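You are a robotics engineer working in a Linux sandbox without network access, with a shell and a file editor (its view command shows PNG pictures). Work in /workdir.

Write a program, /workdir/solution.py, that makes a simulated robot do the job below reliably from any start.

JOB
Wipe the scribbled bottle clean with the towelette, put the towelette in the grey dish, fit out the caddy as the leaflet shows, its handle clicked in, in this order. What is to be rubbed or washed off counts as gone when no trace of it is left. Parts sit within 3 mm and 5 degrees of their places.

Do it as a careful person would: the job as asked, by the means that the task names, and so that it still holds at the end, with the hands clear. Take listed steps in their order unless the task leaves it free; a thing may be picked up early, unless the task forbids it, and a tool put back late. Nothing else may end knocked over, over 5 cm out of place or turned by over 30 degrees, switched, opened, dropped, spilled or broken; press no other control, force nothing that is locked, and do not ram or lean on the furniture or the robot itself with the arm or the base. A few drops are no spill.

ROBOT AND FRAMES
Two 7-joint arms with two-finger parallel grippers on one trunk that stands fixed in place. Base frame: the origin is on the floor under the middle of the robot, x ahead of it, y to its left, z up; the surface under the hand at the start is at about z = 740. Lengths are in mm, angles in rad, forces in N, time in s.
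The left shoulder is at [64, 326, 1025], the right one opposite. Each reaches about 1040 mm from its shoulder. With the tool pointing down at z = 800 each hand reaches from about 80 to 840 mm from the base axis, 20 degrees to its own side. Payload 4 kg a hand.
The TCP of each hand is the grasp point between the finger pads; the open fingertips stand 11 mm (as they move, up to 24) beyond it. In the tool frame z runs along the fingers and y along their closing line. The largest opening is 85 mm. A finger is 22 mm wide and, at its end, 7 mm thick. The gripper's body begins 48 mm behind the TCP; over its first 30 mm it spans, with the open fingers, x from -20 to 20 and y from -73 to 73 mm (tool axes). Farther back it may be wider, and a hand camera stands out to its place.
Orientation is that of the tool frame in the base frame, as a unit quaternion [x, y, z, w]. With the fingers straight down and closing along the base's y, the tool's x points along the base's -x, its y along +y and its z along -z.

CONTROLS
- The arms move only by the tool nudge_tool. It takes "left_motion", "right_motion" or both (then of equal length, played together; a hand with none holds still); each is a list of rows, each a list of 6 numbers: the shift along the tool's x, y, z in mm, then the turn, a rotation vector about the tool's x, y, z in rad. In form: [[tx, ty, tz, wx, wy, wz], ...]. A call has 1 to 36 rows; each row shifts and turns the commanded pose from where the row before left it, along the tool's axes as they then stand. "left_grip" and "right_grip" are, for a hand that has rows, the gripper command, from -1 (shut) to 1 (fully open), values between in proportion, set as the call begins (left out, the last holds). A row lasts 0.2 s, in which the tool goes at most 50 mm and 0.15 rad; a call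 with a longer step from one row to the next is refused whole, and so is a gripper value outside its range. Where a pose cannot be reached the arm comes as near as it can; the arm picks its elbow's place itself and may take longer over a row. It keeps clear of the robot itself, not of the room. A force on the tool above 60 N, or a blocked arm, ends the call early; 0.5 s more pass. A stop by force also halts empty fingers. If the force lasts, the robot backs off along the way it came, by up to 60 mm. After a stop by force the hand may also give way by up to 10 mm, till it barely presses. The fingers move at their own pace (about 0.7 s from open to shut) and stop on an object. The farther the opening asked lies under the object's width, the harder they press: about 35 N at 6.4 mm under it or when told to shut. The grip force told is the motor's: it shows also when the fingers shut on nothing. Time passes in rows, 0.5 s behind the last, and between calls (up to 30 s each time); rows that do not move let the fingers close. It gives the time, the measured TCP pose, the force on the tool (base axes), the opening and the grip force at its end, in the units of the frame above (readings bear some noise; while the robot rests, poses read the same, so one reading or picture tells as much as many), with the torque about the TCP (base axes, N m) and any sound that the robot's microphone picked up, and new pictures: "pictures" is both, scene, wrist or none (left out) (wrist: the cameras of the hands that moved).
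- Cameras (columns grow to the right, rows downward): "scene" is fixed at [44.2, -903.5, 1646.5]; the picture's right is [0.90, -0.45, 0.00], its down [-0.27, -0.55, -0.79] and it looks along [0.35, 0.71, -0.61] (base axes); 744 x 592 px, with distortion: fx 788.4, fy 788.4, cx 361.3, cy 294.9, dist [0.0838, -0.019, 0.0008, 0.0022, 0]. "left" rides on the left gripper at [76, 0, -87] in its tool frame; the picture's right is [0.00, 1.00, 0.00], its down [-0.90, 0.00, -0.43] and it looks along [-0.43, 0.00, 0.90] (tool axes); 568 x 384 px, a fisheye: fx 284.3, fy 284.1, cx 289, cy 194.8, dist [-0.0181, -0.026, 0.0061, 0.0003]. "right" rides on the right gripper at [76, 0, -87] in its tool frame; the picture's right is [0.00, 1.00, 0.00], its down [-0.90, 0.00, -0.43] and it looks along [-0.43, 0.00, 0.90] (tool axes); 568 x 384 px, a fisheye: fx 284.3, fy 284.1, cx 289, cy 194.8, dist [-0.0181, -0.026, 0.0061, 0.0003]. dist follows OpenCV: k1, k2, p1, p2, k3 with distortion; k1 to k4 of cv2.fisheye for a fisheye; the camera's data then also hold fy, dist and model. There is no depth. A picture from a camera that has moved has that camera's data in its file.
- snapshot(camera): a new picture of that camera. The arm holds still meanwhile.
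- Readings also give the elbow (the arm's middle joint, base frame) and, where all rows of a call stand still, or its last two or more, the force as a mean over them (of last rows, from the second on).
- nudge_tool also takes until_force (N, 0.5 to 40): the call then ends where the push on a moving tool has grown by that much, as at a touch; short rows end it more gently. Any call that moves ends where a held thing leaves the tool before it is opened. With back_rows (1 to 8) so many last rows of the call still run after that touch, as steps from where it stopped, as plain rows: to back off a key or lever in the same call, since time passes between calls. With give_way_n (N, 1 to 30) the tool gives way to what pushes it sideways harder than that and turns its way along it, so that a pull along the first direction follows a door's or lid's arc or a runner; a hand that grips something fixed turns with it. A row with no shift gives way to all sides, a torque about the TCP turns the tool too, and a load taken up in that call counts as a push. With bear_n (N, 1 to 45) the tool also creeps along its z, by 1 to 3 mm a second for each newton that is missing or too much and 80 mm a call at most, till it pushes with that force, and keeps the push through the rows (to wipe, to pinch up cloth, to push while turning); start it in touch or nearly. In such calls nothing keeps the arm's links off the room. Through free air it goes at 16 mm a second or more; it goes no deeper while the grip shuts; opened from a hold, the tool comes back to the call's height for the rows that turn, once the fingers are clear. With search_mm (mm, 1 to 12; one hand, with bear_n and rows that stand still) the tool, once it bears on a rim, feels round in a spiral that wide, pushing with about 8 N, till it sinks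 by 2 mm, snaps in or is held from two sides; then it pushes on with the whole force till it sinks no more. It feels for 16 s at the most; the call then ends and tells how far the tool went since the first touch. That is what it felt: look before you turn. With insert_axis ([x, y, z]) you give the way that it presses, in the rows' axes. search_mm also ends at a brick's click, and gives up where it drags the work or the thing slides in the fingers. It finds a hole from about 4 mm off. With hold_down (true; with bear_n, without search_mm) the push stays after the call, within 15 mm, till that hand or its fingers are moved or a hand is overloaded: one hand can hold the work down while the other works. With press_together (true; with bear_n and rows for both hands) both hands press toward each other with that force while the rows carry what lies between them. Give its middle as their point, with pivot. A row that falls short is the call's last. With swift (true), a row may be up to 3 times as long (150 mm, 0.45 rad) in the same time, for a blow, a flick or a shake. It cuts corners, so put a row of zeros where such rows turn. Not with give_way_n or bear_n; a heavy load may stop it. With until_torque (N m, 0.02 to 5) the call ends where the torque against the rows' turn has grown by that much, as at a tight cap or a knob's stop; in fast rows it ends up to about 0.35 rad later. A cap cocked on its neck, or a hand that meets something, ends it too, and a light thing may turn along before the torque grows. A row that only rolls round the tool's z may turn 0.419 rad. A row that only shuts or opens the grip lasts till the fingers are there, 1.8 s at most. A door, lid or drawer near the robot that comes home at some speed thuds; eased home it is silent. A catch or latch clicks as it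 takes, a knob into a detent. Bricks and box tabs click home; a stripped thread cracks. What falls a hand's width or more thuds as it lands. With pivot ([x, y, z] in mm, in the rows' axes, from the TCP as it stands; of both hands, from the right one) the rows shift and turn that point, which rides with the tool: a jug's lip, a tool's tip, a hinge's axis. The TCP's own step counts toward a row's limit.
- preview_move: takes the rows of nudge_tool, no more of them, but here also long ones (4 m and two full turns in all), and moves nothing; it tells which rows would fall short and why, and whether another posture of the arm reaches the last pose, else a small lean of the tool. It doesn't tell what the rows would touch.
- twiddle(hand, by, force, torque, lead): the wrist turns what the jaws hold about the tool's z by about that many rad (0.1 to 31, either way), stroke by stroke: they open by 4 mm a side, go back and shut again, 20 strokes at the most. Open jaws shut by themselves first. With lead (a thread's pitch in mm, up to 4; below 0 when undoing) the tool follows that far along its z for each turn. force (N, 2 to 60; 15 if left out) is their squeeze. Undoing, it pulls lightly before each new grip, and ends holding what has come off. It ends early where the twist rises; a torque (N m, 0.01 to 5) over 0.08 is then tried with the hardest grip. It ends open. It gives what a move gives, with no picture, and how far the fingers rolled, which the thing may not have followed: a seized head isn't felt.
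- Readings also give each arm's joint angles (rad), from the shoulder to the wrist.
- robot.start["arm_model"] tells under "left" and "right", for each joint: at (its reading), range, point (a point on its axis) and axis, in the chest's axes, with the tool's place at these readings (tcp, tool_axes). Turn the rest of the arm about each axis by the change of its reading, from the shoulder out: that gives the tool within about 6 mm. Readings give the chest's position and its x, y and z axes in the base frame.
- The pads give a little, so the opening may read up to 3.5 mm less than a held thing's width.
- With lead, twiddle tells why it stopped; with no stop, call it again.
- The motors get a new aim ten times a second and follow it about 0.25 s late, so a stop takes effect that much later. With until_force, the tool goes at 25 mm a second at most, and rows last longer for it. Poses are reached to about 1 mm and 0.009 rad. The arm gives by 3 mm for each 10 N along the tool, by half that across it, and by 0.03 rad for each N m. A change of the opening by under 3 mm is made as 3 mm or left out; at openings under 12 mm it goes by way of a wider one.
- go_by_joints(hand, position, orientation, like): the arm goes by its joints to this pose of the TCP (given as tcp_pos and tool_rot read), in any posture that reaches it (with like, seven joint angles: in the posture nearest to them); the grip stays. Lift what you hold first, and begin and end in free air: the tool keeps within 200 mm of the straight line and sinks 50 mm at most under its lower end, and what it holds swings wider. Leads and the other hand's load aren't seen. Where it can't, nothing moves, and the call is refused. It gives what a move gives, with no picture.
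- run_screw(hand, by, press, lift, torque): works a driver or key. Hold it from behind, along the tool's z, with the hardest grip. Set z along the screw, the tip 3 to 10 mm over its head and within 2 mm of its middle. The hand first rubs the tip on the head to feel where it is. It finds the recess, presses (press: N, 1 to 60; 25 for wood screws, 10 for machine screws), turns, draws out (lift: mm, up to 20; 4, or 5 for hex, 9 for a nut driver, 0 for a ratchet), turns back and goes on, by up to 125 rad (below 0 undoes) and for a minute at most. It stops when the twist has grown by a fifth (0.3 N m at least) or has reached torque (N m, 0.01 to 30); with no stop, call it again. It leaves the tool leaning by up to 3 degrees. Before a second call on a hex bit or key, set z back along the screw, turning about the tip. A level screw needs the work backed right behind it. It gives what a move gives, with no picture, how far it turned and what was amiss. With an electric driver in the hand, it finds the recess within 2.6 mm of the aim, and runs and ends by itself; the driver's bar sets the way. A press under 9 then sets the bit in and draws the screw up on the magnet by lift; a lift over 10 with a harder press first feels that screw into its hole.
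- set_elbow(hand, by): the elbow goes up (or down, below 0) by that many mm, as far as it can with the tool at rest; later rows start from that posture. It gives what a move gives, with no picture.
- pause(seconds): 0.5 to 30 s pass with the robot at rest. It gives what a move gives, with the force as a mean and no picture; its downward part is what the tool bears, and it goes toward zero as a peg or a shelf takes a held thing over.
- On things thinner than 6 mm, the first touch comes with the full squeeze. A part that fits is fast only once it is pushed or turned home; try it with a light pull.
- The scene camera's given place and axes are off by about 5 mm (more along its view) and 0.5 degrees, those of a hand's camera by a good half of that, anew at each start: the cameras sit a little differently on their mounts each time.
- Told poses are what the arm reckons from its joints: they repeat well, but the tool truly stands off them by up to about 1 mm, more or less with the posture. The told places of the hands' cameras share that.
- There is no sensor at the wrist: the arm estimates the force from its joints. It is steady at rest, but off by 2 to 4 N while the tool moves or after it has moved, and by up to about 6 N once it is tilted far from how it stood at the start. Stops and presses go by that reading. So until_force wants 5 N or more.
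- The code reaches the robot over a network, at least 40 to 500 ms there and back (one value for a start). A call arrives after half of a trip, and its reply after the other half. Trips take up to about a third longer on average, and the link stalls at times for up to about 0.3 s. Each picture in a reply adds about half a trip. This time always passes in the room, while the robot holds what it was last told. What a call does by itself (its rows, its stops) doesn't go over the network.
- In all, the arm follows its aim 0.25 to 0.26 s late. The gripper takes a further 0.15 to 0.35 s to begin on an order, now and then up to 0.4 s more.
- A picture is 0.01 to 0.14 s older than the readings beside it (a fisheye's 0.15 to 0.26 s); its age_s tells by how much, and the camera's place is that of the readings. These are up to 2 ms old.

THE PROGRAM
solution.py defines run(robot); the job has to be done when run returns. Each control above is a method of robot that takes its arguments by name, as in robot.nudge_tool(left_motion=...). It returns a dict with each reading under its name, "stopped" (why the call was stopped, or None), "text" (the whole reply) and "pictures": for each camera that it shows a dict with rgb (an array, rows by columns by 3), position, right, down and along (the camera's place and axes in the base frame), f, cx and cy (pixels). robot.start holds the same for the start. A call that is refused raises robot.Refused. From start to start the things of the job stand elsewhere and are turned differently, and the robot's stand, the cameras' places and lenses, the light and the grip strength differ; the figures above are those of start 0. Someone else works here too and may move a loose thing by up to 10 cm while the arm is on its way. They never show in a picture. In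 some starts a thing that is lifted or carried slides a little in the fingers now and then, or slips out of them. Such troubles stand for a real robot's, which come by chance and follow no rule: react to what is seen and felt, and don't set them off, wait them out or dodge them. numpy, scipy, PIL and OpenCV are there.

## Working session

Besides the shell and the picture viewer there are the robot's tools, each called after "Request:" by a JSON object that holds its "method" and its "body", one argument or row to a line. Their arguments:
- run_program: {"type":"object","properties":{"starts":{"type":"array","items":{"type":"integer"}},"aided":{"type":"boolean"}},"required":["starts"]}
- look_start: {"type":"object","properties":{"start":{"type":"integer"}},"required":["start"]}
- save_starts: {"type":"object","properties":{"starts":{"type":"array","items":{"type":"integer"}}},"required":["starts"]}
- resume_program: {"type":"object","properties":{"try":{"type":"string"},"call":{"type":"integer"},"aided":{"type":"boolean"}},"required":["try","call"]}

Start 0 reads:
time_s: 0.0
left_tcp_pos: [452.0, 302.2, 1098.6]
left_tool_rot: [-0.001, 1.0, 0.0, 0.001]
left_wrist_force: [0.0, 0.0, 0.0]
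left_torque: [0.0, 0.0, 0.0]
left_opening: 85.3
left_finger_force: 0.0
left_joint angles: [2.292, -0.754, 1.325, 1.503, 0.749, 1.789, 2.286]
left_elbow: [255.1, 536.1, 1336.1]
right_tcp_pos: [375.8, -16.4, 1113.1]
right_tool_rot: [0.0, 1.0, 0.0, 0.0]
right_wrist_force: [0.0, 0.0, 0.0]
right_torque: [0.0, 0.0, 0.0]
right_opening: 85.3
right_finger_force: 0.1
right_joint angles: [0.805, 0.314, 0.038, 1.264, -0.012, 1.564, 2.374]
right_elbow: [153.9, -240.1, 1425.0]
chest position: [0.1, -0.2, 1024.9]
chest axes: [[1.0, 0.0, 0.0], [0.0, 1.0, 0.0], [0.0, 0.0, 1.0]]
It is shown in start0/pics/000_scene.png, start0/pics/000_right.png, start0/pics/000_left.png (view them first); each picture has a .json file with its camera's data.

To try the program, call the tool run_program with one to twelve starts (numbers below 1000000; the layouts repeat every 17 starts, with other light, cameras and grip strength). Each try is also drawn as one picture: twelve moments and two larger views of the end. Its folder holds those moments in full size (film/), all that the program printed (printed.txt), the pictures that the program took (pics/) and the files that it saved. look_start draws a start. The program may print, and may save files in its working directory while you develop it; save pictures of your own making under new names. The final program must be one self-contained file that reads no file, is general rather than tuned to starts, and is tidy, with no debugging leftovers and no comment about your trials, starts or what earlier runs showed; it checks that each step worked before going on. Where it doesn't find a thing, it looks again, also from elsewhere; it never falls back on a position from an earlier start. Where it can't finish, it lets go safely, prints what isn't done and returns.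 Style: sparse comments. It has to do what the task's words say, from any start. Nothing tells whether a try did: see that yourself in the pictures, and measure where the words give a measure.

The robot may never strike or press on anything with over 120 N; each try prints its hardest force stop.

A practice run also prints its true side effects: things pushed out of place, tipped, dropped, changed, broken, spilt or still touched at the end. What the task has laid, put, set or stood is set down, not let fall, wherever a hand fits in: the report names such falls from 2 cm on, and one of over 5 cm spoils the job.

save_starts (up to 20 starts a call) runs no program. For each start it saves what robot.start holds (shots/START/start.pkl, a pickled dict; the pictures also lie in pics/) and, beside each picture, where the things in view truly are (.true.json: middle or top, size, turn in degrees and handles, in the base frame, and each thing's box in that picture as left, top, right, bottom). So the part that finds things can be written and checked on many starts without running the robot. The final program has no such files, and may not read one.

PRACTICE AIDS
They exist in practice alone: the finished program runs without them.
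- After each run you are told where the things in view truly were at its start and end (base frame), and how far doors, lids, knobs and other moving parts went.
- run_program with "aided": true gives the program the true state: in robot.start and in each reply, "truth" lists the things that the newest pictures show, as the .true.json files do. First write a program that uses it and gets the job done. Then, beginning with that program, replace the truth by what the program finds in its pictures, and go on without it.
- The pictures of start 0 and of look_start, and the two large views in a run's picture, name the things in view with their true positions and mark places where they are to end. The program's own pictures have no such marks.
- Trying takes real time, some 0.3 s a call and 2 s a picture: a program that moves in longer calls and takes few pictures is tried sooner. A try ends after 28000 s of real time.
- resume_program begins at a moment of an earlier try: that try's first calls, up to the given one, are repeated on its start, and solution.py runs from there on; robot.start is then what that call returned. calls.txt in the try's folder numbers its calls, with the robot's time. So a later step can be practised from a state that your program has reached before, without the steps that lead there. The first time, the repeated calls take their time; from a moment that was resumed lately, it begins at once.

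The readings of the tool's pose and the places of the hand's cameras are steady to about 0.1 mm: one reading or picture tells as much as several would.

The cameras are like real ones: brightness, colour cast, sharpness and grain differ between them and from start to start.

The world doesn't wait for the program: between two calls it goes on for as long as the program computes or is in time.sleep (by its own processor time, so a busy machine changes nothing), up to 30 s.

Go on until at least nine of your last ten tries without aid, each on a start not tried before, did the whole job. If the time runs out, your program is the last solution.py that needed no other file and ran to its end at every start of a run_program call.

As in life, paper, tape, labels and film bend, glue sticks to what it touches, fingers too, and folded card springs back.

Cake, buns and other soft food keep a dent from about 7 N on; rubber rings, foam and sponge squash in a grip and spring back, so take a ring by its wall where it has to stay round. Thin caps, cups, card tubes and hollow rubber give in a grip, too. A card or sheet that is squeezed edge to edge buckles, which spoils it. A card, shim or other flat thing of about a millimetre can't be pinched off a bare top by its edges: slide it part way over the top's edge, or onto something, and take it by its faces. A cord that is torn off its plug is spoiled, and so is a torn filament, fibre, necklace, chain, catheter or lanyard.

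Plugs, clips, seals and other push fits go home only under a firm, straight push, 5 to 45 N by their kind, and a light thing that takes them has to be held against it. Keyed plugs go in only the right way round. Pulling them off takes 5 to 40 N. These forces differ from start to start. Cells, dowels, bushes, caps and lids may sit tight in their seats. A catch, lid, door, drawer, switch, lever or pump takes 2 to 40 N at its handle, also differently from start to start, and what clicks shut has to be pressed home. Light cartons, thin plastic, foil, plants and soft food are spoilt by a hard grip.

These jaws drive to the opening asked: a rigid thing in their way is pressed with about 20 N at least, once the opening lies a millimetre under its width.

```bash
cd /workdir; ls -laR . | head -50; cat start0/pics/*.json; nproc; python3 -c "import cv2, scipy, numpy; print(cv2.__version__, scipy.__version__, numpy.__version__)"; python3 --version
```

```text
.:
total 16
drwxr-xr-x  4 agent agent 4096 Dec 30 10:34 .
drwxr-xr-x 22 root  root  4096 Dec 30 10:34 ..
drwxr-xr-x  2 agent agent 4096 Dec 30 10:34 pics
drwxr-xr-x  3 agent agent 4096 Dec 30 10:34 start0

./pics:
total 8
drwxr-xr-x 2 agent agent 4096 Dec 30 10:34 .
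drwxr-xr-x 4 agent agent 4096 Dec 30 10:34 ..

./start0:
total 12
drwxr-xr-x 3 agent agent 4096 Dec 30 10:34 .
drwxr-xr-x 4 agent agent 4096 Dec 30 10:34 ..
drwxr-xr-x 2 agent agent 4096 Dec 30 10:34 pics

./start0/pics:
total 1120
drwxr-xr-x 2 agent agent   4096 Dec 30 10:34 .
drwxr-xr-x 3 agent agent   4096 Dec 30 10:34 ..
-rw-r--r-- 1 agent agent    268 Jan  1  1970 000_left.json
-rw-r--r-- 1 agent agent 275893 Jan  1  1970 000_left.png
-rw-r--r-- 1 agent agent    269 Jan  1  1970 000_right.json
-rw-r--r-- 1 agent agent 288984 Jan  1  1970 000_right.png
-rw-r--r-- 1 agent agent    273 Jan  1  1970 000_scene.json
-rw-r--r-- 1 agent agent 553219 Jan  1  1970 000_scene.png
{"position": [375.4, 301.8, 1185.9], "right": [-0.0021, 1.0, -0.0004], "down": [0.9023, 0.0021, 0.431], "along": [0.431, 0.0006, -0.9023], "f": 284.3, "cx": 289.0, "cy": 194.8, "fy": 284.1, "dist": [-0.0181, -0.026, 0.0061, 0.0003], "model": "fisheye", "age_s": 0.164}{"position": [300.6, -18.0, 1201.0], "right": [-0.0004, 1.0, 0.0003], "down": [0.9027, 0.0002, 0.4302], "along": [0.4302, 0.0005, -0.9027], "f": 284.3, "cx": 289.0, "cy": 194.8, "fy": 284.1, "dist": [-0.0181, -0.026, 0.0061, 0.0003], "model": "fisheye", "age_s": 0.241}{"position": [44.2, -903.5, 1646.5], "right": [0.8953, -0.4455, 0.0], "down": [-0.2727, -0.5481, -0.7907], "along": [0.3523, 0.7079, -0.6122], "f": 788.4, "cx": 361.3, "cy": 294.9, "fy": 788.4, "dist": [0.0838, -0.019, 0.0008, 0.0022, 0], "model": "radial", "age_s": 0.118}2
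4.12.0 1.16.1 2.3.5
Python 3.13.15
```

View /workdir/start0/pics/000_scene.png

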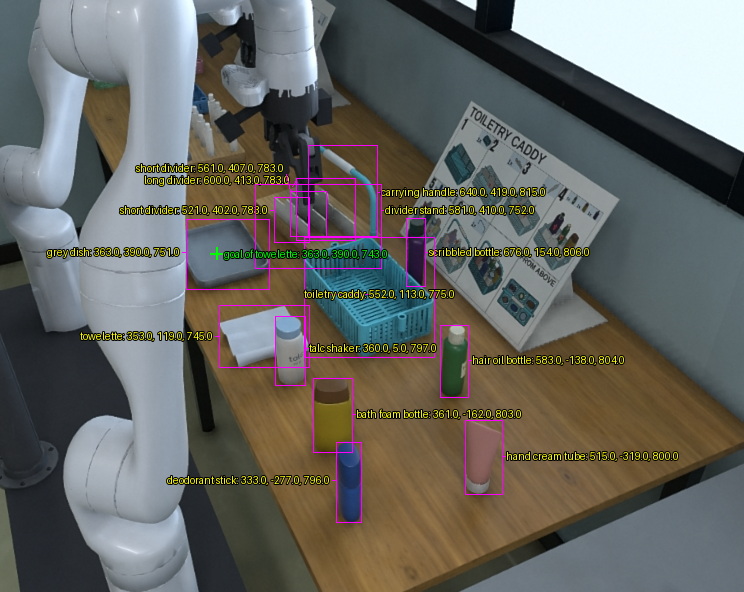

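View /workdir/start0/pics/000_right.png

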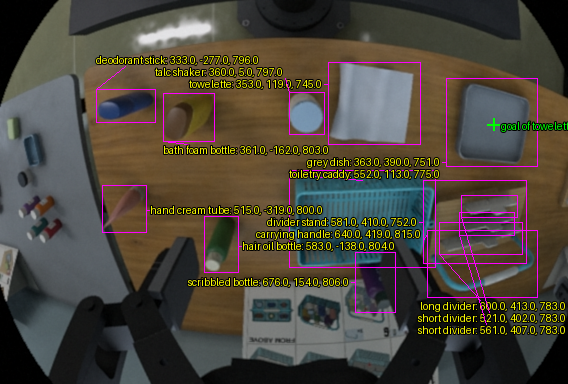

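View /workdir/start0/pics/000_left.png

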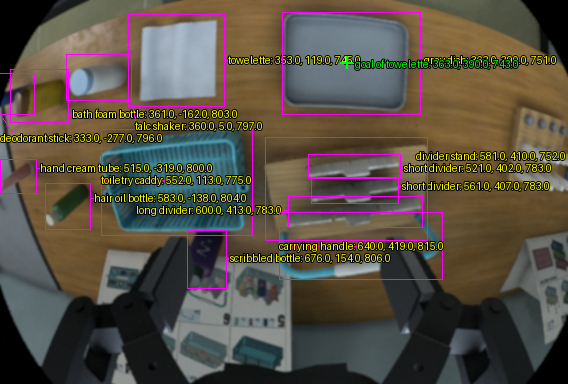

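Request:
{"method": "save_starts", "body": {
  "starts": [0,1,2,3,4,5,6,7,8,9,10,11,12,13,14,15,16]
}}

```text
shots/0: start.pkl, pics/000_scene.true.json, pics/000_right.true.json, pics/000_left.true.json
shots/1: start.pkl, pics/000_scene.true.json, pics/000_right.true.json, pics/000_left.true.json
shots/2: start.pkl, pics/000_scene.true.json, pics/000_right.true.json, pics/000_left.true.json
shots/3: start.pkl, pics/000_scene.true.json, pics/000_right.true.json, pics/000_left.true.json
shots/4: start.pkl, pics/000_scene.true.json, pics/000_right.true.json, pics/000_left.true.json
shots/5: start.pkl, pics/000_scene.true.json, pics/000_right.true.json, pics/000_left.true.json
shots/6: start.pkl, pics/000_scene.true.json, pics/000_right.true.json, pics/000_left.true.json
shots/7: start.pkl, pics/000_scene.true.json, pics/000_right.true.json, pics/000_left.true.json
shots/8: start.pkl, pics/000_scene.true.json, pics/000_right.true.json, pics/000_left.true.json
shots/9: start.pkl, pics/000_scene.true.json, pics/000_right.true.json, pics/000_left.true.json
shots/10: start.pkl, pics/000_scene.true.json, pics/000_right.true.json, pics/000_left.true.json
shots/11: start.pkl, pics/000_scene.true.json, pics/000_right.true.json, pics/000_left.true.json
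shots/12: start.pkl, pics/000_scene.true.json, pics/000_right.true.json, pics/000_left.true.json
shots/13: start.pkl, pics/000_scene.true.json, pics/000_right.true.json, pics/000_left.true.json
shots/14: start.pkl, pics/000_scene.true.json, pics/000_right.true.json, pics/000_left.true.json
shots/15: start.pkl, pics/000_scene.true.json, pics/000_right.true.json, pics/000_left.true.json
shots/16: start.pkl, pics/000_scene.true.json, pics/000_right.true.json, pics/000_left.true.json
```

```bash
cd /workdir; ls shots/0 shots/0/pics; cat shots/0/pics/000_scene.true.json; echo; python3 -c "
import pickle
d=pickle.load(open('shots/0/start.pkl','rb'))
for k,v in d.items():
    if k=='pictures':
        for c,p in v.items(): print(c,{a:(b.shape if hasattr(b,'shape') and b.size>10 else b) for a,b in p.items()})
    else: print(k,':',v)
"
```

```text
shots/0:
pics
start.pkl

shots/0/pics:
000_left.json
000_left.png
000_left.true.json
000_right.json
000_right.png
000_right.true.json
000_scene.json
000_scene.png
000_scene.true.json
{"time_s": 0.0, "things": [{"name": "towelette", "centre": [353.0, 119.0, 745.0], "corners": [[287.0, 63.0, 741.0], [411.0, 51.0, 742.0], [419.0, 187.0, 740.0], [294.0, 192.0, 740.0]], "top_z": 757.0, "own_corners": [[294.0, 192.0, 740.0], [287.0, 63.0, 741.0], [411.0, 51.0, 742.0], [419.0, 187.0, 740.0]], "lies_open": 0.92, "box": [219, 305, 309, 367]}, {"name": "scribbled bottle", "centre": [676.0, 154.0, 806.0], "size": [54.0, 32.0, 132.0], "yaw": -114.0, "tilt": 0, "foot_top_z": [740.0, 872.0], "box": [406, 218, 425, 286]}, {"name": "grey dish", "top": [363.0, 390.0, 743.0], "size": [182.0, 138.0], "yaw": -90.0}, {"name": "toiletry caddy", "centre": [552.0, 113.0, 775.0], "size": [263.0, 146.0, 70.0], "yaw": -87.0, "tilt": 0, "foot_top_z": [740.0, 810.0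], "box": [304, 237, 434, 357]}, {"name": "long divider", "centre": [600.0, 413.0, 783.0], "size": [227.0, 3.0, 76.0], "yaw": -82.0, "tilt": 0, "foot_top_z": [745.0, 821.0], "box": [296, 178, 355, 240]}, {"name": "short divider", "centre": [521.0, 402.0, 783.0], "size": [139.0, 3.0, 76.0], "yaw": -82.0, "tilt": 0, "foot_top_z": [745.0, 821.0], "box": [274, 197, 309, 242]}, {"name": "short divider", "centre": [561.0, 407.0, 783.0], "size": [139.0, 3.0, 76.0], "yaw": -82.0, "tilt": 0, "foot_top_z": [745.0, 821.0], "box": [290, 191, 326, 236]}, {"name": "bath foam bottle", "centre": [361.0, -162.0, 803.0], "size": [56.0, 32.0, 126.0], "yaw": 156.0, "tilt": 0, "foot_top_z": [740.0, 866.0], "box": [313, 378, 352, 452]}, {"name": "hair oil bottle", "centre": [583.0, -138.0, 804.0], "size": [38.0, 38.0, 128.0], "yaw": 59.0, "tilt": 0, "foot_top_z": [740.0, 868.0], "box": [440, 325, 468, 397]}, {"name": "talc shaker", "centre": [360.0, 5.0, 797.0], "size": [44.0, 44.0, 114.0], "yaw": 10.0, "tilt": 0, "foot_top_z": [740.0, 854.0], "box": [275, 316, 305, 385]}, {"name": "hand cream tube", "centre": [515.0, -319.0, 800.0], "size": [50.0, 33.0, 120.0], "yaw": 124.0, "tilt": 0, "foot_top_z": [740.0, 860.0], "box": [465, 420, 502, 494]}, {"name": "deodorant stick", "centre": [333.0, -277.0, 796.0], "size": [50.0, 30.0, 112.0], "yaw": 79.0, "tilt": 0, "foot_top_z": [740.0, 852.0], "box": [336, 442, 361, 522]}, {"name": "carrying handle", "centre": [640.0, 419.0, 815.0], "size": [263.0, 18.0, 139.0], "yaw": -82.0, "tilt": 0, "foot_top_z": [746.0, 885.0], "box": [308, 145, 377, 236]}, {"name": "grey dish", "centre": [363.0, 390.0, 751.0], "size": [190.0, 145.0, 22.0], "yaw": -90.0, "tilt": 0, "foot_top_z": [740.0, 762.0], "box": [186, 219, 269, 289]}, {"name": "divider stand", "centre":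 [581.0, 410.0, 752.0], "size": [272.0, 150.0, 24.0], "yaw": -82.0, "tilt": 0, "foot_top_z": [740.0, 764.0], "box": [255, 184, 381, 268]}]}
stopped : None
text : time_s: 0.0
left_tcp_pos: [452.0, 302.2, 1098.6]
left_tool_rot: [-0.001, 1.0, 0.0, 0.001]
left_wrist_force: [0.0, 0.0, 0.0]
left_torque: [0.0, 0.0, 0.0]
left_opening: 85.3
left_finger_force: 0.0
left_joint angles: [2.292, -0.754, 1.325, 1.503, 0.749, 1.789, 2.286]
left_elbow: [255.1, 536.1, 1336.1]
right_tcp_pos: [375.8, -16.4, 1113.1]
right_tool_rot: [0.0, 1.0, 0.0, 0.0]
right_wrist_force: [0.0, 0.0, 0.0]
right_torque: [0.0, 0.0, 0.0]
right_opening: 85.3
right_finger_force: 0.1
right_joint angles: [0.805, 0.314, 0.038, 1.264, -0.012, 1.564, 2.374]
right_elbow: [153.9, -240.1, 1425.0]
chest position: [0.1, -0.2, 1024.9]
chest axes: [[1.0, 0.0, 0.0], [0.0, 1.0, 0.0], [0.0, 0.0, 1.0]]
time_s : 0.0
left_tcp_pos : [452.0, 302.2, 1098.6]
left_tool_rot : [-0.001, 1.0, 0.0, 0.001]
left_wrist_force : [0.0, 0.0, 0.0]
left_torque : [0.0, 0.0, 0.0]
left_opening : 85.3
left_finger_force : 0.0
left_joint angles : [2.292, -0.754, 1.325, 1.503, 0.749, 1.789, 2.286]
left_elbow : [255.1, 536.1, 1336.1]
right_tcp_pos : [375.8, -16.4, 1113.1]
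right_tool_rot : [0.0, 1.0, 0.0, 0.0]
right_wrist_force : [0.0, 0.0, 0.0]
right_torque : [0.0, 0.0, 0.0]
right_opening : 85.3
right_finger_force : 0.1
right_joint angles : [0.805, 0.314, 0.038, 1.264, -0.012, 1.564, 2.374]
right_elbow : [153.9, -240.1, 1425.0]
chest position : [0.1, -0.2, 1024.9]
chest axes : [[1.0, 0.0, 0.0], [0.0, 1.0, 0.0], [0.0, 0.0, 1.0]]
scene {'position': array([  44.2, -903.5, 1646.5]), 'right': array([ 0.8953, -0.4455,  0.    ]), 'down': array([-0.2727, -0.5481, -0.7907]), 'along': array([ 0.3523,  0.7079, -0.6122]), 'f': 788.4, 'cx': 361.3, 'cy': 294.9, 'fy': 788.4, 'dist': array([ 0.0838, -0.019 ,  0.0008,  0.0022,  0.    ]), 'model': 'radial', 'age_s': 0.118, 'rgb': (592, 744, 3)}
right {'position': array([ 300.6,  -18. , 1201. ]), 'right': array([-4.e-04,  1.e+00,  3.e-04]), 'down': array([9.027e-01, 2.000e-04, 4.302e-01]), 'along': array([ 4.302e-01,  5.000e-04, -9.027e-01]), 'f': 284.3, 'cx': 289.0, 'cy': 194.8, 'fy': 284.1, 'dist': array([-0.0181, -0.026 ,  0.0061,  0.0003]), 'model': 'fisheye', 'age_s': 0.241, 'rgb': (384, 568, 3)}
left {'position': array([ 375.4,  301.8, 1185.9]), 'right': array([-2.1e-03,  1.0e+00, -4.0e-04]), 'down': array([0.9023, 0.0021, 0.431 ]), 'along': array([ 4.310e-01,  6.000e-04, -9.023e-01]), 'f': 284.3, 'cx': 289.0, 'cy': 194.8, 'fy': 284.1, 'dist': array([-0.0181, -0.026 ,  0.0061,  0.0003]), 'model': 'fisheye', 'age_s': 0.164, 'rgb': (384, 568, 3)}
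arm_model : {'left': {'at': [2.29092, -0.75398, 1.32401, 1.5022, 0.7484, 1.78844, 2.28586], 'range': [[-3.05433, 3.05433], [-2.19911, 2.19911], [-3.05433, 3.05433], [0.03491, 2.53073], [-3.05433, 3.05433], [-2.04204, 2.04204], [-3.05433, 3.05433]], 'point': [[60.0, 330.0, -128.4], [64.0, 326.5, 0.0], [163.8, 430.5, 153.3], [254.6, 536.4, 310.9], [384.1, 380.6, 360.4], [451.9, 302.5, 383.3], [451.9, 302.4, 215.9]], 'axis': [[0.0, 0.0, -1.0], [0.7518, -0.6594, 0.0], [0.4515, 0.5146, 0.7289], [0.6498, 0.3703, -0.6639], [0.6411, -0.7362, 0.2169], [0.7541, 0.6568, 0.0006], [0.001, -0.0003, -1.0]], 'slides': [False, False, False, False, False, False, False], 'tcp': [452.1, 302.3, 73.8], 'tool_axes': [[-1.0, -0.0015, -0.001], [-0.0015, 1.0, -0.0003], [0.001, -0.0003, -1.0]]}, 'right': {'at': [0.8046, 0.31433, 0.03892, 1.26344, -0.01222, 1.56347, 2.37382], 'range': [[-3.05433, 3.05433], [-2.19911, 2.19911], [-3.05433, 3.05433], [0.03491, 2.53073], [-3.05433, 3.05433], [-2.04204, 2.04204], [-3.05433, 3.05433]], 'point': [[60.0, -330.0, -128.4], [63.9, -333.7, 0.0], [113.6, -291.3, 200.1], [154.3, -239.8, 400.1], [299.8, -90.5, 398.6], [375.9, -16.8, 397.8], [375.9, -16.6, 230.4]], 'axis': [[0.0, 0.0, 1.0], [-0.7206, 0.6934, 0.0], [-0.2144, -0.2228, -0.951], [-0.6943, 0.7195, -0.0121], [-0.7196, -0.6943, 0.0068], [-0.6943, 0.7197, 0.0001], [-0.0002, -0.0004, 1.0]], 'slides': [False, False, False, False, False, False, False], 'tcp': [375.9, -16.6, 88.3], 'tool_axes': [[-1.0, 0.0002, -0.0002], [0.0002, 1.0, 0.0004], [0.0002, 0.0004, -1.0]]}}
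```

```bash
cd /workdir; mkdir -p dev out; cat > dev/mont.py <<'E'
import sys, cv2, numpy as np
def mont(ims, cols, scale=1.0):
    ims=[cv2.resize(i,None,fx=scale,fy=scale,interpolation=cv2.INTER_AREA if scale<1 else cv2.INTER_CUBIC) for i in ims]
    h=max(i.shape[0] for i in ims); w=max(i.shape[1] for i in ims)
    rows=(len(ims)+cols-1)//cols
    M=np.zeros((rows*h,cols*w,3),np.uint8)
    for k,i in enumerate(ims):
        M[k//cols*h:k//cols*h+i.shape[0],k%cols*w:k%cols*w+i.shape[1]]=i
    return M
if __name__=='__main__':
    out=sys.argv[1]; cols=int(sys.argv[2]); sc=float(sys.argv[3])
    cv2.imwrite(out,mont([cv2.imread(f) for f in sys.argv[4:]],cols,sc))
E
python3 dev/mont.py out/a.png 3 0.8 shots/{0,1,2,3,4,5}/pics/000_scene.png
python3 dev/mont.py out/b.png 3 0.8 shots/{6,7,8,9,10,11}/pics/000_scene.png
python3 dev/mont.py out/c.png 3 0.8 shots/{12,13,14,15,16}/pics/000_scene.png
python3 - <<'E'
import json,pickle
for s in range(17):
    T={}
    for c in ['scene','left','right']:
        k=0
        for t in json.load(open(f'shots/{s}/pics/000_{c}.true.json'))['things']:
            if 'centre' in t: T[(t['name'],tuple(t['centre']))]=t
    d=pickle.load(open(f'shots/{s}/start.pkl','rb'))
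    print('==',s,d['left_tcp_pos'],d['right_tcp_pos'],d['pictures']['scene']['position'],d['chest position'])
    for k,t in sorted(T.items()):
        print('   ',t['name'],t['centre'],t.get('size'),t.get('yaw'),t.get('foot_top_z',t.get('top_z')))
E
```

```text
== 0 [452.0, 302.2, 1098.6] [375.8, -16.4, 1113.1] [  44.2 -903.5 1646.5] [0.1, -0.2, 1024.9]
    bath foam bottle [361.0, -162.0, 803.0] [56.0, 32.0, 126.0] 156.0 [740.0, 866.0]
    carrying handle [640.0, 419.0, 815.0] [263.0, 18.0, 139.0] -82.0 [746.0, 885.0]
    deodorant stick [333.0, -277.0, 796.0] [50.0, 30.0, 112.0] 79.0 [740.0, 852.0]
    divider stand [581.0, 410.0, 752.0] [272.0, 150.0, 24.0] -82.0 [740.0, 764.0]
    grey dish [363.0, 390.0, 751.0] [190.0, 145.0, 22.0] -90.0 [740.0, 762.0]
    hair oil bottle [583.0, -138.0, 804.0] [38.0, 38.0, 128.0] 59.0 [740.0, 868.0]
    hand cream tube [515.0, -319.0, 800.0] [50.0, 33.0, 120.0] 124.0 [740.0, 860.0]
    long divider [600.0, 413.0, 783.0] [227.0, 3.0, 76.0] -82.0 [745.0, 821.0]
    scribbled bottle [676.0, 154.0, 806.0] [54.0, 32.0, 132.0] -114.0 [740.0, 872.0]
    short divider [521.0, 402.0, 783.0] [139.0, 3.0, 76.0] -82.0 [745.0, 821.0]
    short divider [561.0, 407.0, 783.0] [139.0, 3.0, 76.0] -82.0 [745.0, 821.0]
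    talc shaker [360.0, 5.0, 797.0] [44.0, 44.0, 114.0] 10.0 [740.0, 854.0]
    toiletry caddy [552.0, 113.0, 775.0] [263.0, 146.0, 70.0] -87.0 [740.0, 810.0]
    towelette [353.0, 119.0, 745.0] None None 757.0
== 1 [455.4, 63.8, 1114.6] [427.1, -336.5, 1101.0] [ 343.7 -753.7 1519.4] [-0.0, 0.0, 1024.6]
    bath foam bottle [481.0, -308.0, 803.0] [56.0, 32.0, 126.0] 176.0 [740.0, 866.0]
    carrying handle [769.0, 293.0, 815.0] [263.0, 18.0, 139.0] -87.0 [746.0, 885.0]
    deodorant stick [598.0, -412.0, 796.0] [50.0, 30.0, 112.0] -81.0 [740.0, 852.0]
    grey dish [463.0, 240.0, 751.0] [190.0, 145.0, 22.0] -90.0 [740.0, 762.0]
    hair oil bottle [529.0, -436.0, 804.0] [38.0, 38.0, 128.0] -5.0 [740.0, 868.0]
    hand cream tube [755.0, -272.0, 800.0] [50.0, 33.0, 120.0] -102.0 [740.0, 860.0]
    long divider [729.0, 291.0, 783.0] [227.0, 3.0, 76.0] -87.0 [745.0, 821.0]
    scribbled bottle [683.0, -266.0, 806.0] [54.0, 32.0, 132.0] -81.0 [740.0, 872.0]
    short divider [649.0, 288.0, 783.0] [139.0, 3.0, 76.0] -87.0 [745.0, 821.0]
    short divider [689.0, 289.0, 783.0] [139.0, 3.0, 76.0] -87.0 [745.0, 821.0]
    talc shaker [568.0, -288.0, 797.0] [44.0, 44.0, 114.0] -157.0 [740.0, 854.0]
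    toiletry caddy [632.0, -86.0, 775.0] [263.0, 146.0, 70.0] 92.0 [740.0, 810.0]
    towelette [453.0, -31.0, 745.0] None None 757.0
== 2 [395.8, 234.6, 1119.2] [433.8, -153.0, 1063.6] [ 379.3  205.6 1886.9] [-0.1, -0.0, 1024.7]
    bath foam bottle [608.0, -145.0, 803.0] [56.0, 32.0, 126.0] -140.0 [740.0, 866.0]
    carrying handle [774.0, 447.0, 815.0] [263.0, 18.0, 139.0] -81.0 [746.0, 885.0]
    deodorant stick [605.0, -340.0, 796.0] [50.0, 30.0, 112.0] -56.0 [740.0, 852.0]
    grey dish [513.0, 390.0, 751.0] [190.0, 145.0, 22.0] -90.0 [740.0, 762.0]
    hair oil bottle [476.0, -14.0, 804.0] [38.0, 38.0, 128.0] -84.0 [740.0, 868.0]
    hand cream tube [716.0, -89.0, 800.0] [50.0, 33.0, 120.0] 22.0 [740.0, 860.0]
    long divider [734.0, 441.0, 783.0] [227.0, 3.0, 76.0] -81.0 [745.0, 821.0]
    scribbled bottle [451.0, -115.0, 806.0] [54.0, 32.0, 132.0] -25.0 [740.0, 872.0]
    short divider [656.0, 427.0, 783.0] [139.0, 3.0, 76.0] -81.0 [745.0, 821.0]
    short divider [695.0, 434.0, 783.0] [139.0, 3.0, 76.0] -81.0 [745.0, 821.0]
    talc shaker [751.0, -164.0, 797.0] [44.0, 44.0, 114.0] -62.0 [740.0, 854.0]
    toiletry caddy [661.0, 93.0, 775.0] [263.0, 146.0, 70.0] -84.0 [740.0, 810.0]
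    towelette [503.0, 119.0, 745.0] None None 757.0
== 3 [427.7, 168.6, 1094.3] [513.5, -177.7, 1025.4] [ 332.8  110.6 1819.1] [0.1, -0.0, 1024.8]
    bath foam bottle [714.0, -71.0, 803.0] [56.0, 32.0, 126.0] 42.0 [740.0, 866.0]
    carrying handle [717.0, 407.0, 815.0] [263.0, 18.0, 139.0] -101.0 [746.0, 885.0]
    deodorant stick [532.0, -89.0, 796.0] [50.0, 30.0, 112.0] 13.0 [740.0, 852.0]
    grey dish [413.0, 390.0, 751.0] [190.0, 145.0, 22.0] -90.0 [740.0, 762.0]
    hair oil bottle [406.0, -61.0, 804.0] [38.0, 38.0, 128.0] -62.0 [740.0, 868.0]
    hand cream tube [592.0, -156.0, 800.0] [50.0, 33.0, 120.0] -85.0 [740.0, 860.0]
    leaflet [861.0, 24.0, 873.0] [420.0, 193.0, 265.0] -90.0 [740.0, 1005.0]
    long divider [678.0, 415.0, 783.0] [227.0, 3.0, 76.0] -101.0 [745.0, 821.0]
    scribbled bottle [406.0, -214.0, 806.0] [54.0, 32.0, 132.0] 111.0 [740.0, 872.0]
    short divider [599.0, 430.0, 783.0] [139.0, 3.0, 76.0] -101.0 [745.0, 821.0]
    short divider [638.0, 422.0, 783.0] [139.0, 3.0, 76.0] -101.0 [745.0, 821.0]
    talc shaker [676.0, -181.0, 797.0] [44.0, 44.0, 114.0] 7.0 [740.0, 854.0]
    toiletry caddy [579.0, 87.0, 775.0] [263.0, 146.0, 70.0] 91.0 [740.0, 810.0]
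    towelette [403.0, 119.0, 745.0] None None 757.0
== 4 [442.3, 124.8, 1062.2] [420.5, -186.0, 1097.4] [ 424.1  347.2 1839.7] [-0.0, 0.1, 1024.8]
    bath foam bottle [470.0, -327.0, 803.0] [56.0, 32.0, 126.0] -7.0 [740.0, 866.0]
    carrying handle [808.0, 403.0, 815.0] [263.0, 18.0, 139.0] -73.0 [746.0, 885.0]
    deodorant stick [546.0, -281.0, 796.0] [50.0, 30.0, 112.0] 14.0 [740.0, 852.0]
    grey dish [513.0, 340.0, 751.0] [190.0, 145.0, 22.0] -90.0 [740.0, 762.0]
    hair oil bottle [691.0, 47.0, 804.0] [38.0, 38.0, 128.0] -99.0 [740.0, 868.0]
    hand cream tube [833.0, 73.0, 800.0] [50.0, 33.0, 120.0] -38.0 [740.0, 860.0]
    long divider [770.0, 391.0, 783.0] [227.0, 3.0, 76.0] -73.0 [745.0, 821.0]
    scribbled bottle [581.0, -408.0, 806.0] [54.0, 32.0, 132.0] 141.0 [740.0, 872.0]
    short divider [693.0, 367.0, 783.0] [139.0, 3.0, 76.0] -73.0 [745.0, 821.0]
    short divider [732.0, 379.0, 783.0] [139.0, 3.0, 76.0] -73.0 [745.0, 821.0]
    talc shaker [759.0, 142.0, 797.0] [44.0, 44.0, 114.0] -92.0 [740.0, 854.0]
    toiletry caddy [587.0, -141.0, 775.0] [263.0, 146.0, 70.0] -173.0 [740.0, 810.0]
    towelette [503.0, 69.0, 745.0] None None 757.0
== 5 [418.9, 347.3, 1104.8] [375.5, -24.7, 1066.0] [  95.2  419.7 2135.4] [0.1, 0.0, 1024.9]
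    bath foam bottle [492.0, -353.0, 803.0] [56.0, 32.0, 126.0] -165.0 [740.0, 866.0]
    carrying handle [713.0, 406.0, 815.0] [263.0, 18.0, 139.0] -106.0 [746.0, 885.0]
    deodorant stick [419.0, -182.0, 796.0] [50.0, 30.0, 112.0] -137.0 [740.0, 852.0]
    divider stand [655.0, 423.0, 752.0] [272.0, 150.0, 24.0] -106.0 [740.0, 764.0]
    grey dish [413.0, 390.0, 751.0] [190.0, 145.0, 22.0] -90.0 [740.0, 762.0]
    hair oil bottle [596.0, -87.0, 804.0] [38.0, 38.0, 128.0] -102.0 [740.0, 868.0]
    hand cream tube [607.0, -268.0, 800.0] [50.0, 33.0, 120.0] -154.0 [740.0, 860.0]
    long divider [675.0, 417.0, 783.0] [227.0, 3.0, 76.0] -106.0 [745.0, 821.0]
    scribbled bottle [391.0, -4.0, 806.0] [54.0, 32.0, 132.0] -172.0 [740.0, 872.0]
    short divider [598.0, 439.0, 783.0] [139.0, 3.0, 76.0] -106.0 [745.0, 821.0]
    short divider [636.0, 428.0, 783.0] [139.0, 3.0, 76.0] -106.0 [745.0, 821.0]
    talc shaker [697.0, -86.0, 797.0] [44.0, 44.0, 114.0] 7.0 [740.0, 854.0]
    toiletry caddy [553.0, 110.0, 775.0] [263.0, 146.0, 70.0] -88.0 [740.0, 810.0]
    towelette [403.0, 119.0, 745.0] None None 757.0
== 6 [432.4, 156.6, 1060.2] [411.4, -207.0, 1080.0] [ 266.3  231.3 1836.2] [-0.1, 0.2, 1024.7]
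    bath foam bottle [425.0, -381.0, 803.0] [56.0, 32.0, 126.0] -44.0 [740.0, 866.0]
    carrying handle [631.0, 365.0, 815.0] [263.0, 18.0, 139.0] -82.0 [746.0, 885.0]
    deodorant stick [466.0, -209.0, 796.0] [50.0, 30.0, 112.0] 58.0 [740.0, 852.0]
    divider stand [572.0, 356.0, 752.0] [272.0, 150.0, 24.0] -82.0 [740.0, 764.0]
    grey dish [363.0, 340.0, 751.0] [190.0, 145.0, 22.0] -90.0 [740.0, 762.0]
    hair oil bottle [614.0, -195.0, 804.0] [38.0, 38.0, 128.0] -40.0 [740.0, 868.0]
    hand cream tube [590.0, -321.0, 800.0] [50.0, 33.0, 120.0] 75.0 [740.0, 860.0]
    long divider [592.0, 359.0, 783.0] [227.0, 3.0, 76.0] -82.0 [745.0, 821.0]
    scribbled bottle [388.0, -182.0, 806.0] [54.0, 32.0, 132.0] -6.0 [740.0, 872.0]
    short divider [513.0, 348.0, 783.0] [139.0, 3.0, 76.0] -82.0 [745.0, 821.0]
    short divider [552.0, 354.0, 783.0] [139.0, 3.0, 76.0] -82.0 [745.0, 821.0]
    talc shaker [329.0, -74.0, 797.0] [44.0, 44.0, 114.0] -144.0 [740.0, 854.0]
    toiletry caddy [575.0, 53.0, 775.0] [263.0, 146.0, 70.0] -98.0 [740.0, 810.0]
    towelette [353.0, 69.0, 745.0] None None 757.0
== 7 [531.0, 520.7, 1026.1] [450.4, -88.5, 1119.8] [ 114.    56.9 1801.9] [-0.0, -0.0, 1024.7]
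    bath foam bottle [343.0, -139.0, 803.0] [56.0, 32.0, 126.0] -28.0 [740.0, 866.0]
    carrying handle [662.0, 455.0, 815.0] [263.0, 18.0, 139.0] -94.0 [746.0, 885.0]
    deodorant stick [308.0, -227.0, 796.0] [50.0, 30.0, 112.0] 91.0 [740.0, 852.0]
    divider stand [602.0, 460.0, 752.0] [272.0, 150.0, 24.0] -94.0 [740.0, 764.0]
    grey dish [363.0, 440.0, 751.0] [190.0, 145.0, 22.0] -90.0 [740.0, 762.0]
    hair oil bottle [531.0, -80.0, 804.0] [38.0, 38.0, 128.0] -8.0 [740.0, 868.0]
    hand cream tube [462.0, -80.0, 800.0] [50.0, 33.0, 120.0] 7.0 [740.0, 860.0]
    long divider [622.0, 458.0, 783.0] [227.0, 3.0, 76.0] -94.0 [745.0, 821.0]
    rack post [526.0, 832.0, 795.0] [18.0, 18.0, 94.0] 90.0 [748.0, 842.0]
    scribbled bottle [380.0, -57.0, 806.0] [54.0, 32.0, 132.0] -171.0 [740.0, 872.0]
    short divider [542.0, 464.0, 783.0] [139.0, 3.0, 76.0] -94.0 [745.0, 821.0]
    short divider [582.0, 461.0, 783.0] [139.0, 3.0, 76.0] -94.0 [745.0, 821.0]
    talc shaker [651.0, -64.0, 797.0] [44.0, 44.0, 114.0] 149.0 [740.0, 854.0]
    toiletry caddy [513.0, 102.0, 775.0] [263.0, 146.0, 70.0] -96.0 [740.0, 810.0]
    towelette [353.0, 169.0, 745.0] None None 757.0
== 8 [280.0, 601.1, 1057.8] [530.3, -119.5, 1018.6] [ 321.2  171.4 1901.9] [0.0, -0.0, 1024.8]
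    bath foam bottle [579.0, -97.0, 803.0] [56.0, 32.0, 126.0] -13.0 [740.0, 866.0]
    carrying handle [806.0, 460.0, 815.0] [263.0, 18.0, 139.0] -92.0 [746.0, 885.0]
    deodorant stick [697.0, -253.0, 796.0] [50.0, 30.0, 112.0] 71.0 [740.0, 852.0]
    grey dish [513.0, 440.0, 751.0] [190.0, 145.0, 22.0] -90.0 [740.0, 762.0]
    hair oil bottle [518.0, -304.0, 804.0] [38.0, 38.0, 128.0] 166.0 [740.0, 868.0]
    hand cream tube [678.0, -73.0, 800.0] [50.0, 33.0, 120.0] 153.0 [740.0, 860.0]
    long divider [766.0, 462.0, 783.0] [227.0, 3.0, 76.0] -92.0 [745.0, 821.0]
    scribbled bottle [549.0, -171.0, 806.0] [54.0, 32.0, 132.0] -163.0 [740.0, 872.0]
    short divider [686.0, 465.0, 783.0] [139.0, 3.0, 76.0] -92.0 [745.0, 821.0]
    short divider [726.0, 463.0, 783.0] [139.0, 3.0, 76.0] -92.0 [745.0, 821.0]
    talc shaker [766.0, -32.0, 797.0] [44.0, 44.0, 114.0] -46.0 [740.0, 854.0]
    toiletry caddy [669.0, 156.0, 775.0] [263.0, 146.0, 70.0] -84.0 [740.0, 810.0]
    towelette [503.0, 169.0, 745.0] None None 757.0
== 9 [447.5, 105.5, 1074.3] [504.9, -200.2, 1018.0] [ 174.2  352.  2175.4] [0.1, 0.1, 1024.9]
    bath foam bottle [425.0, -196.0, 803.0] [56.0, 32.0, 126.0] 23.0 [740.0, 866.0]
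    carrying handle [735.0, 392.0, 815.0] [263.0, 18.0, 139.0] -68.0 [746.0, 885.0]
    deodorant stick [504.0, -82.0, 796.0] [50.0, 30.0, 112.0] 26.0 [740.0, 852.0]
    grey dish [463.0, 340.0, 751.0] [190.0, 145.0, 22.0] -90.0 [740.0, 762.0]
    hair oil bottle [482.0, -271.0, 804.0] [38.0, 38.0, 128.0] -178.0 [740.0, 868.0]
    hand cream tube [752.0, -361.0, 800.0] [50.0, 33.0, 120.0] -172.0 [740.0, 860.0]
    long divider [698.0, 376.0, 783.0] [227.0, 3.0, 76.0] -68.0 [745.0, 821.0]
    scribbled bottle [675.0, -309.0, 806.0] [54.0, 32.0, 132.0] 179.0 [740.0, 872.0]
    short divider [624.0, 346.0, 783.0] [139.0, 3.0, 76.0] -68.0 [745.0, 821.0]
    short divider [661.0, 361.0, 783.0] [139.0, 3.0, 76.0] -68.0 [745.0, 821.0]
    talc shaker [615.0, -182.0, 797.0] [44.0, 44.0, 114.0] 154.0 [740.0, 854.0]
    toiletry caddy [636.0, 28.0, 775.0] [263.0, 146.0, 70.0] 93.0 [740.0, 810.0]
    towelette [453.0, 69.0, 745.0] None None 757.0
== 10 [525.4, 138.5, 1026.7] [469.4, -273.0, 1045.5] [ 199.7  394.1 2189.3] [0.0, -0.1, 1024.7]
    bath foam bottle [811.0, -458.0, 803.0] [56.0, 32.0, 126.0] 61.0 [740.0, 866.0]
    carrying handle [764.0, 332.0, 815.0] [263.0, 18.0, 139.0] -95.0 [746.0, 885.0]
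    deodorant stick [823.0, -255.0, 796.0] [50.0, 30.0, 112.0] -136.0 [740.0, 852.0]
    divider stand [704.0, 338.0, 752.0] [272.0, 150.0, 24.0] -95.0 [740.0, 764.0]
    grey dish [513.0, 290.0, 751.0] [190.0, 145.0, 22.0] -90.0 [740.0, 762.0]
    hair oil bottle [450.0, -198.0, 804.0] [38.0, 38.0, 128.0] -71.0 [740.0, 868.0]
    hand cream tube [782.0, -350.0, 800.0] [50.0, 33.0, 120.0] 73.0 [740.0, 860.0]
    long divider [724.0, 336.0, 783.0] [227.0, 3.0, 76.0] -95.0 [745.0, 821.0]
    scribbled bottle [511.0, -325.0, 806.0] [54.0, 32.0, 132.0] -63.0 [740.0, 872.0]
    short divider [645.0, 343.0, 783.0] [139.0, 3.0, 76.0] -95.0 [745.0, 821.0]
    short divider [685.0, 339.0, 783.0] [139.0, 3.0, 76.0] -95.0 [745.0, 821.0]
    talc shaker [817.0, -53.0, 797.0] [44.0, 44.0, 114.0] -98.0 [740.0, 854.0]
    toiletry caddy [666.0, -8.0, 775.0] [263.0, 146.0, 70.0] -87.0 [740.0, 810.0]
    towelette [503.0, 19.0, 745.0] None None 757.0
== 11 [445.6, 113.8, 1049.6] [474.0, -265.2, 1055.2] [ 166.2  140.3 1852.1] [0.1, -0.2, 1024.9]
    bath foam bottle [542.0, -381.0, 803.0] [56.0, 32.0, 126.0] 122.0 [740.0, 866.0]
    carrying handle [714.0, 305.0, 815.0] [263.0, 18.0, 139.0] -99.0 [746.0, 885.0]
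    deodorant stick [816.0, -433.0, 796.0] [50.0, 30.0, 112.0] 143.0 [740.0, 852.0]
    divider stand [655.0, 315.0, 752.0] [272.0, 150.0, 24.0] -99.0 [740.0, 764.0]
    grey dish [463.0, 290.0, 751.0] [190.0, 145.0, 22.0] -90.0 [740.0, 762.0]
    hair oil bottle [776.0, -59.0, 804.0] [38.0, 38.0, 128.0] -54.0 [740.0, 868.0]
    hand cream tube [482.0, -235.0, 800.0] [50.0, 33.0, 120.0] -21.0 [740.0, 860.0]
    long divider [675.0, 311.0, 783.0] [227.0, 3.0, 76.0] -99.0 [745.0, 821.0]
    scribbled bottle [596.0, -279.0, 806.0] [54.0, 32.0, 132.0] -50.0 [740.0, 872.0]
    short divider [596.0, 324.0, 783.0] [139.0, 3.0, 76.0] -99.0 [745.0, 821.0]
    short divider [635.0, 318.0, 783.0] [139.0, 3.0, 76.0] -99.0 [745.0, 821.0]
    talc shaker [797.0, -314.0, 797.0] [44.0, 44.0, 114.0] 23.0 [740.0, 854.0]
    toiletry caddy [641.0, -90.0, 775.0] [263.0, 146.0, 70.0] -96.0 [740.0, 810.0]
    towelette [453.0, 19.0, 745.0] None None 757.0
== 12 [436.6, 324.2, 1091.4] [373.1, -48.5, 1075.0] [ 259.7  118.1 1836.7] [-0.1, -0.1, 1024.7]
    bath foam bottle [402.0, -266.0, 803.0] [56.0, 32.0, 126.0] -54.0 [740.0, 866.0]
    carrying handle [730.0, 432.0, 815.0] [263.0, 18.0, 139.0] -103.0 [746.0, 885.0]
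    deodorant stick [477.0, -324.0, 796.0] [50.0, 30.0, 112.0] 18.0 [740.0, 852.0]
    divider stand [672.0, 445.0, 752.0] [272.0, 150.0, 24.0] -103.0 [740.0, 764.0]
    grey dish [463.0, 390.0, 751.0] [190.0, 145.0, 22.0] -90.0 [740.0, 762.0]
    hair oil bottle [753.0, 78.0, 804.0] [38.0, 38.0, 128.0] -80.0 [740.0, 868.0]
    hand cream tube [607.0, -206.0, 800.0] [50.0, 33.0, 120.0] 123.0 [740.0, 860.0]
    long divider [691.0, 441.0, 783.0] [227.0, 3.0, 76.0] -103.0 [745.0, 821.0]
    scribbled bottle [451.0, -81.0, 806.0] [54.0, 32.0, 132.0] 139.0 [740.0, 872.0]
    short divider [613.0, 459.0, 783.0] [139.0, 3.0, 76.0] -103.0 [745.0, 821.0]
    short divider [652.0, 450.0, 783.0] [139.0, 3.0, 76.0] -103.0 [745.0, 821.0]
    talc shaker [622.0, -337.0, 797.0] [44.0, 44.0, 114.0] 150.0 [740.0, 854.0]
    toiletry caddy [619.0, 92.0, 775.0] [263.0, 146.0, 70.0] 85.0 [740.0, 810.0]
    towelette [453.0, 119.0, 745.0] None None 757.0
== 13 [488.6, 237.9, 1038.7] [434.9, -149.4, 1065.5] [ 238.6  228.1 1846. ] [-0.0, 0.0, 1024.8]
    bath foam bottle [572.0, -73.0, 803.0] [56.0, 32.0, 126.0] -60.0 [740.0, 866.0]
    carrying handle [728.0, 505.0, 815.0] [263.0, 18.0, 139.0] -78.0 [746.0, 885.0]
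    deodorant stick [459.0, -94.0, 796.0] [50.0, 30.0, 112.0] 41.0 [740.0, 852.0]
    divider stand [669.0, 492.0, 752.0] [272.0, 150.0, 24.0] -78.0 [740.0, 764.0]
    grey dish [463.0, 440.0, 751.0] [190.0, 145.0, 22.0] -90.0 [740.0, 762.0]
    hair oil bottle [604.0, -251.0, 804.0] [38.0, 38.0, 128.0] -140.0 [740.0, 868.0]
    hand cream tube [497.0, -284.0, 800.0] [50.0, 33.0, 120.0] -27.0 [740.0, 860.0]
    long divider [689.0, 496.0, 783.0] [227.0, 3.0, 76.0] -78.0 [745.0, 821.0]
    scribbled bottle [658.0, -122.0, 806.0] [54.0, 32.0, 132.0] -61.0 [740.0, 872.0]
    short divider [611.0, 479.0, 783.0] [139.0, 3.0, 76.0] -78.0 [745.0, 821.0]
    short divider [650.0, 488.0, 783.0] [139.0, 3.0, 76.0] -78.0 [745.0, 821.0]
    talc shaker [680.0, -20.0, 797.0] [44.0, 44.0, 114.0] 158.0 [740.0, 854.0]
    toiletry caddy [625.0, 185.0, 775.0] [263.0, 146.0, 70.0] -95.0 [740.0, 810.0]
    towelette [453.0, 169.0, 745.0] None None 757.0
== 14 [440.8, 130.6, 1084.5] [462.7, -284.8, 1040.4] [ 183.4  356.4 2154. ] [-0.1, 0.1, 1024.9]
    bath foam bottle [452.0, -122.0, 803.0] [56.0, 32.0, 126.0] 114.0 [740.0, 866.0]
    carrying handle [716.0, 323.0, 815.0] [263.0, 18.0, 139.0] -99.0 [746.0, 885.0]
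    deodorant stick [554.0, -284.0, 796.0] [50.0, 30.0, 112.0] -43.0 [740.0, 852.0]
    divider stand [657.0, 332.0, 752.0] [272.0, 150.0, 24.0] -99.0 [740.0, 764.0]
    grey dish [413.0, 290.0, 751.0] [190.0, 145.0, 22.0] -90.0 [740.0, 762.0]
    hair oil bottle [721.0, 96.0, 804.0] [38.0, 38.0, 128.0] -148.0 [740.0, 868.0]
    hand cream tube [700.0, -321.0, 800.0] [50.0, 33.0, 120.0] 176.0 [740.0, 860.0]
    long divider [677.0, 329.0, 783.0] [227.0, 3.0, 76.0] -99.0 [745.0, 821.0]
    scribbled bottle [458.0, -294.0, 806.0] [54.0, 32.0, 132.0] -157.0 [740.0, 872.0]
    short divider [598.0, 342.0, 783.0] [139.0, 3.0, 76.0] -99.0 [745.0, 821.0]
    short divider [637.0, 335.0, 783.0] [139.0, 3.0, 76.0] -99.0 [745.0, 821.0]
    talc shaker [473.0, -443.0, 797.0] [44.0, 44.0, 114.0] -45.0 [740.0, 854.0]
    toiletry caddy [576.0, -30.0, 775.0] [263.0, 146.0, 70.0] -92.0 [740.0, 810.0]
    towelette [403.0, 19.0, 745.0] None None 757.0
== 15 [305.7, 576.9, 1100.0] [485.8, -243.4, 1021.7] [ 209.3  194.9 1837.4] [0.2, -0.1, 1024.8]
    bath foam bottle [487.0, -171.0, 803.0] [56.0, 32.0, 126.0] 79.0 [740.0, 866.0]
    carrying handle [698.0, 405.0, 815.0] [263.0, 18.0, 139.0] -107.0 [746.0, 885.0]
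    corner cap [460.0, 782.0, 764.0] [22.0, 22.0, 32.0] 90.0 [748.0, 780.0]
    deodorant stick [413.0, -44.0, 796.0] [50.0, 30.0, 112.0] 102.0 [740.0, 852.0]
    grey dish [413.0, 390.0, 751.0] [190.0, 145.0, 22.0] -90.0 [740.0, 762.0]
    hair oil bottle [598.0, -238.0, 804.0] [38.0, 38.0, 128.0] 65.0 [740.0, 868.0]
    hand cream tube [365.0, -167.0, 800.0] [50.0, 33.0, 120.0] 71.0 [740.0, 860.0]
    long divider [660.0, 416.0, 783.0] [227.0, 3.0, 76.0] -107.0 [745.0, 821.0]
    rack post [518.0, 782.0, 795.0] [18.0, 18.0, 94.0] 90.0 [748.0, 842.0]
    scribbled bottle [585.0, -148.0, 806.0] [54.0, 32.0, 132.0] 61.0 [740.0, 872.0]
    short divider [583.0, 439.0, 783.0] [139.0, 3.0, 76.0] -107.0 [745.0, 821.0]
    short divider [622.0, 428.0, 783.0] [139.0, 3.0, 76.0] -107.0 [745.0, 821.0]
    talc shaker [396.0, -280.0, 797.0] [44.0, 44.0, 114.0] -64.0 [740.0, 854.0]
    toiletry caddy [570.0, 87.0, 775.0] [263.0, 146.0, 70.0] -82.0 [740.0, 810.0]
    towelette [403.0, 119.0, 745.0] None None 757.0
== 16 [448.9, 100.9, 1057.8] [452.5, -301.0, 1060.0] [ 104.2 -117.9 1854.5] [0.0, 0.1, 1024.7]
    bath foam bottle [493.0, -196.0, 803.0] [56.0, 32.0, 126.0] -70.0 [740.0, 866.0]
    carrying handle [642.0, 338.0, 815.0] [263.0, 18.0, 139.0] -92.0 [746.0, 885.0]
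    deodorant stick [775.0, -407.0, 796.0] [50.0, 30.0, 112.0] -70.0 [740.0, 852.0]
    divider stand [582.0, 340.0, 752.0] [272.0, 150.0, 24.0] -92.0 [740.0, 764.0]
    grey dish [413.0, 290.0, 751.0] [190.0, 145.0, 22.0] -90.0 [740.0, 762.0]
    hair oil bottle [688.0, -250.0, 804.0] [38.0, 38.0, 128.0] -34.0 [740.0, 868.0]
    hand cream tube [385.0, -390.0, 800.0] [50.0, 33.0, 120.0] -65.0 [740.0, 860.0]
    long divider [602.0, 339.0, 783.0] [227.0, 3.0, 76.0] -92.0 [745.0, 821.0]
    scribbled bottle [405.0, -305.0, 806.0] [54.0, 32.0, 132.0] 35.0 [740.0, 872.0]
    short divider [522.0, 342.0, 783.0] [139.0, 3.0, 76.0] -92.0 [745.0, 821.0]
    short divider [562.0, 340.0, 783.0] [139.0, 3.0, 76.0] -92.0 [745.0, 821.0]
    talc shaker [528.0, -377.0, 797.0] [44.0, 44.0, 114.0] -122.0 [740.0, 854.0]
    toiletry caddy [601.0, 6.0, 775.0] [263.0, 146.0, 70.0] 64.0 [740.0, 810.0]
    towelette [403.0, 19.0, 745.0] None None 757.0
```

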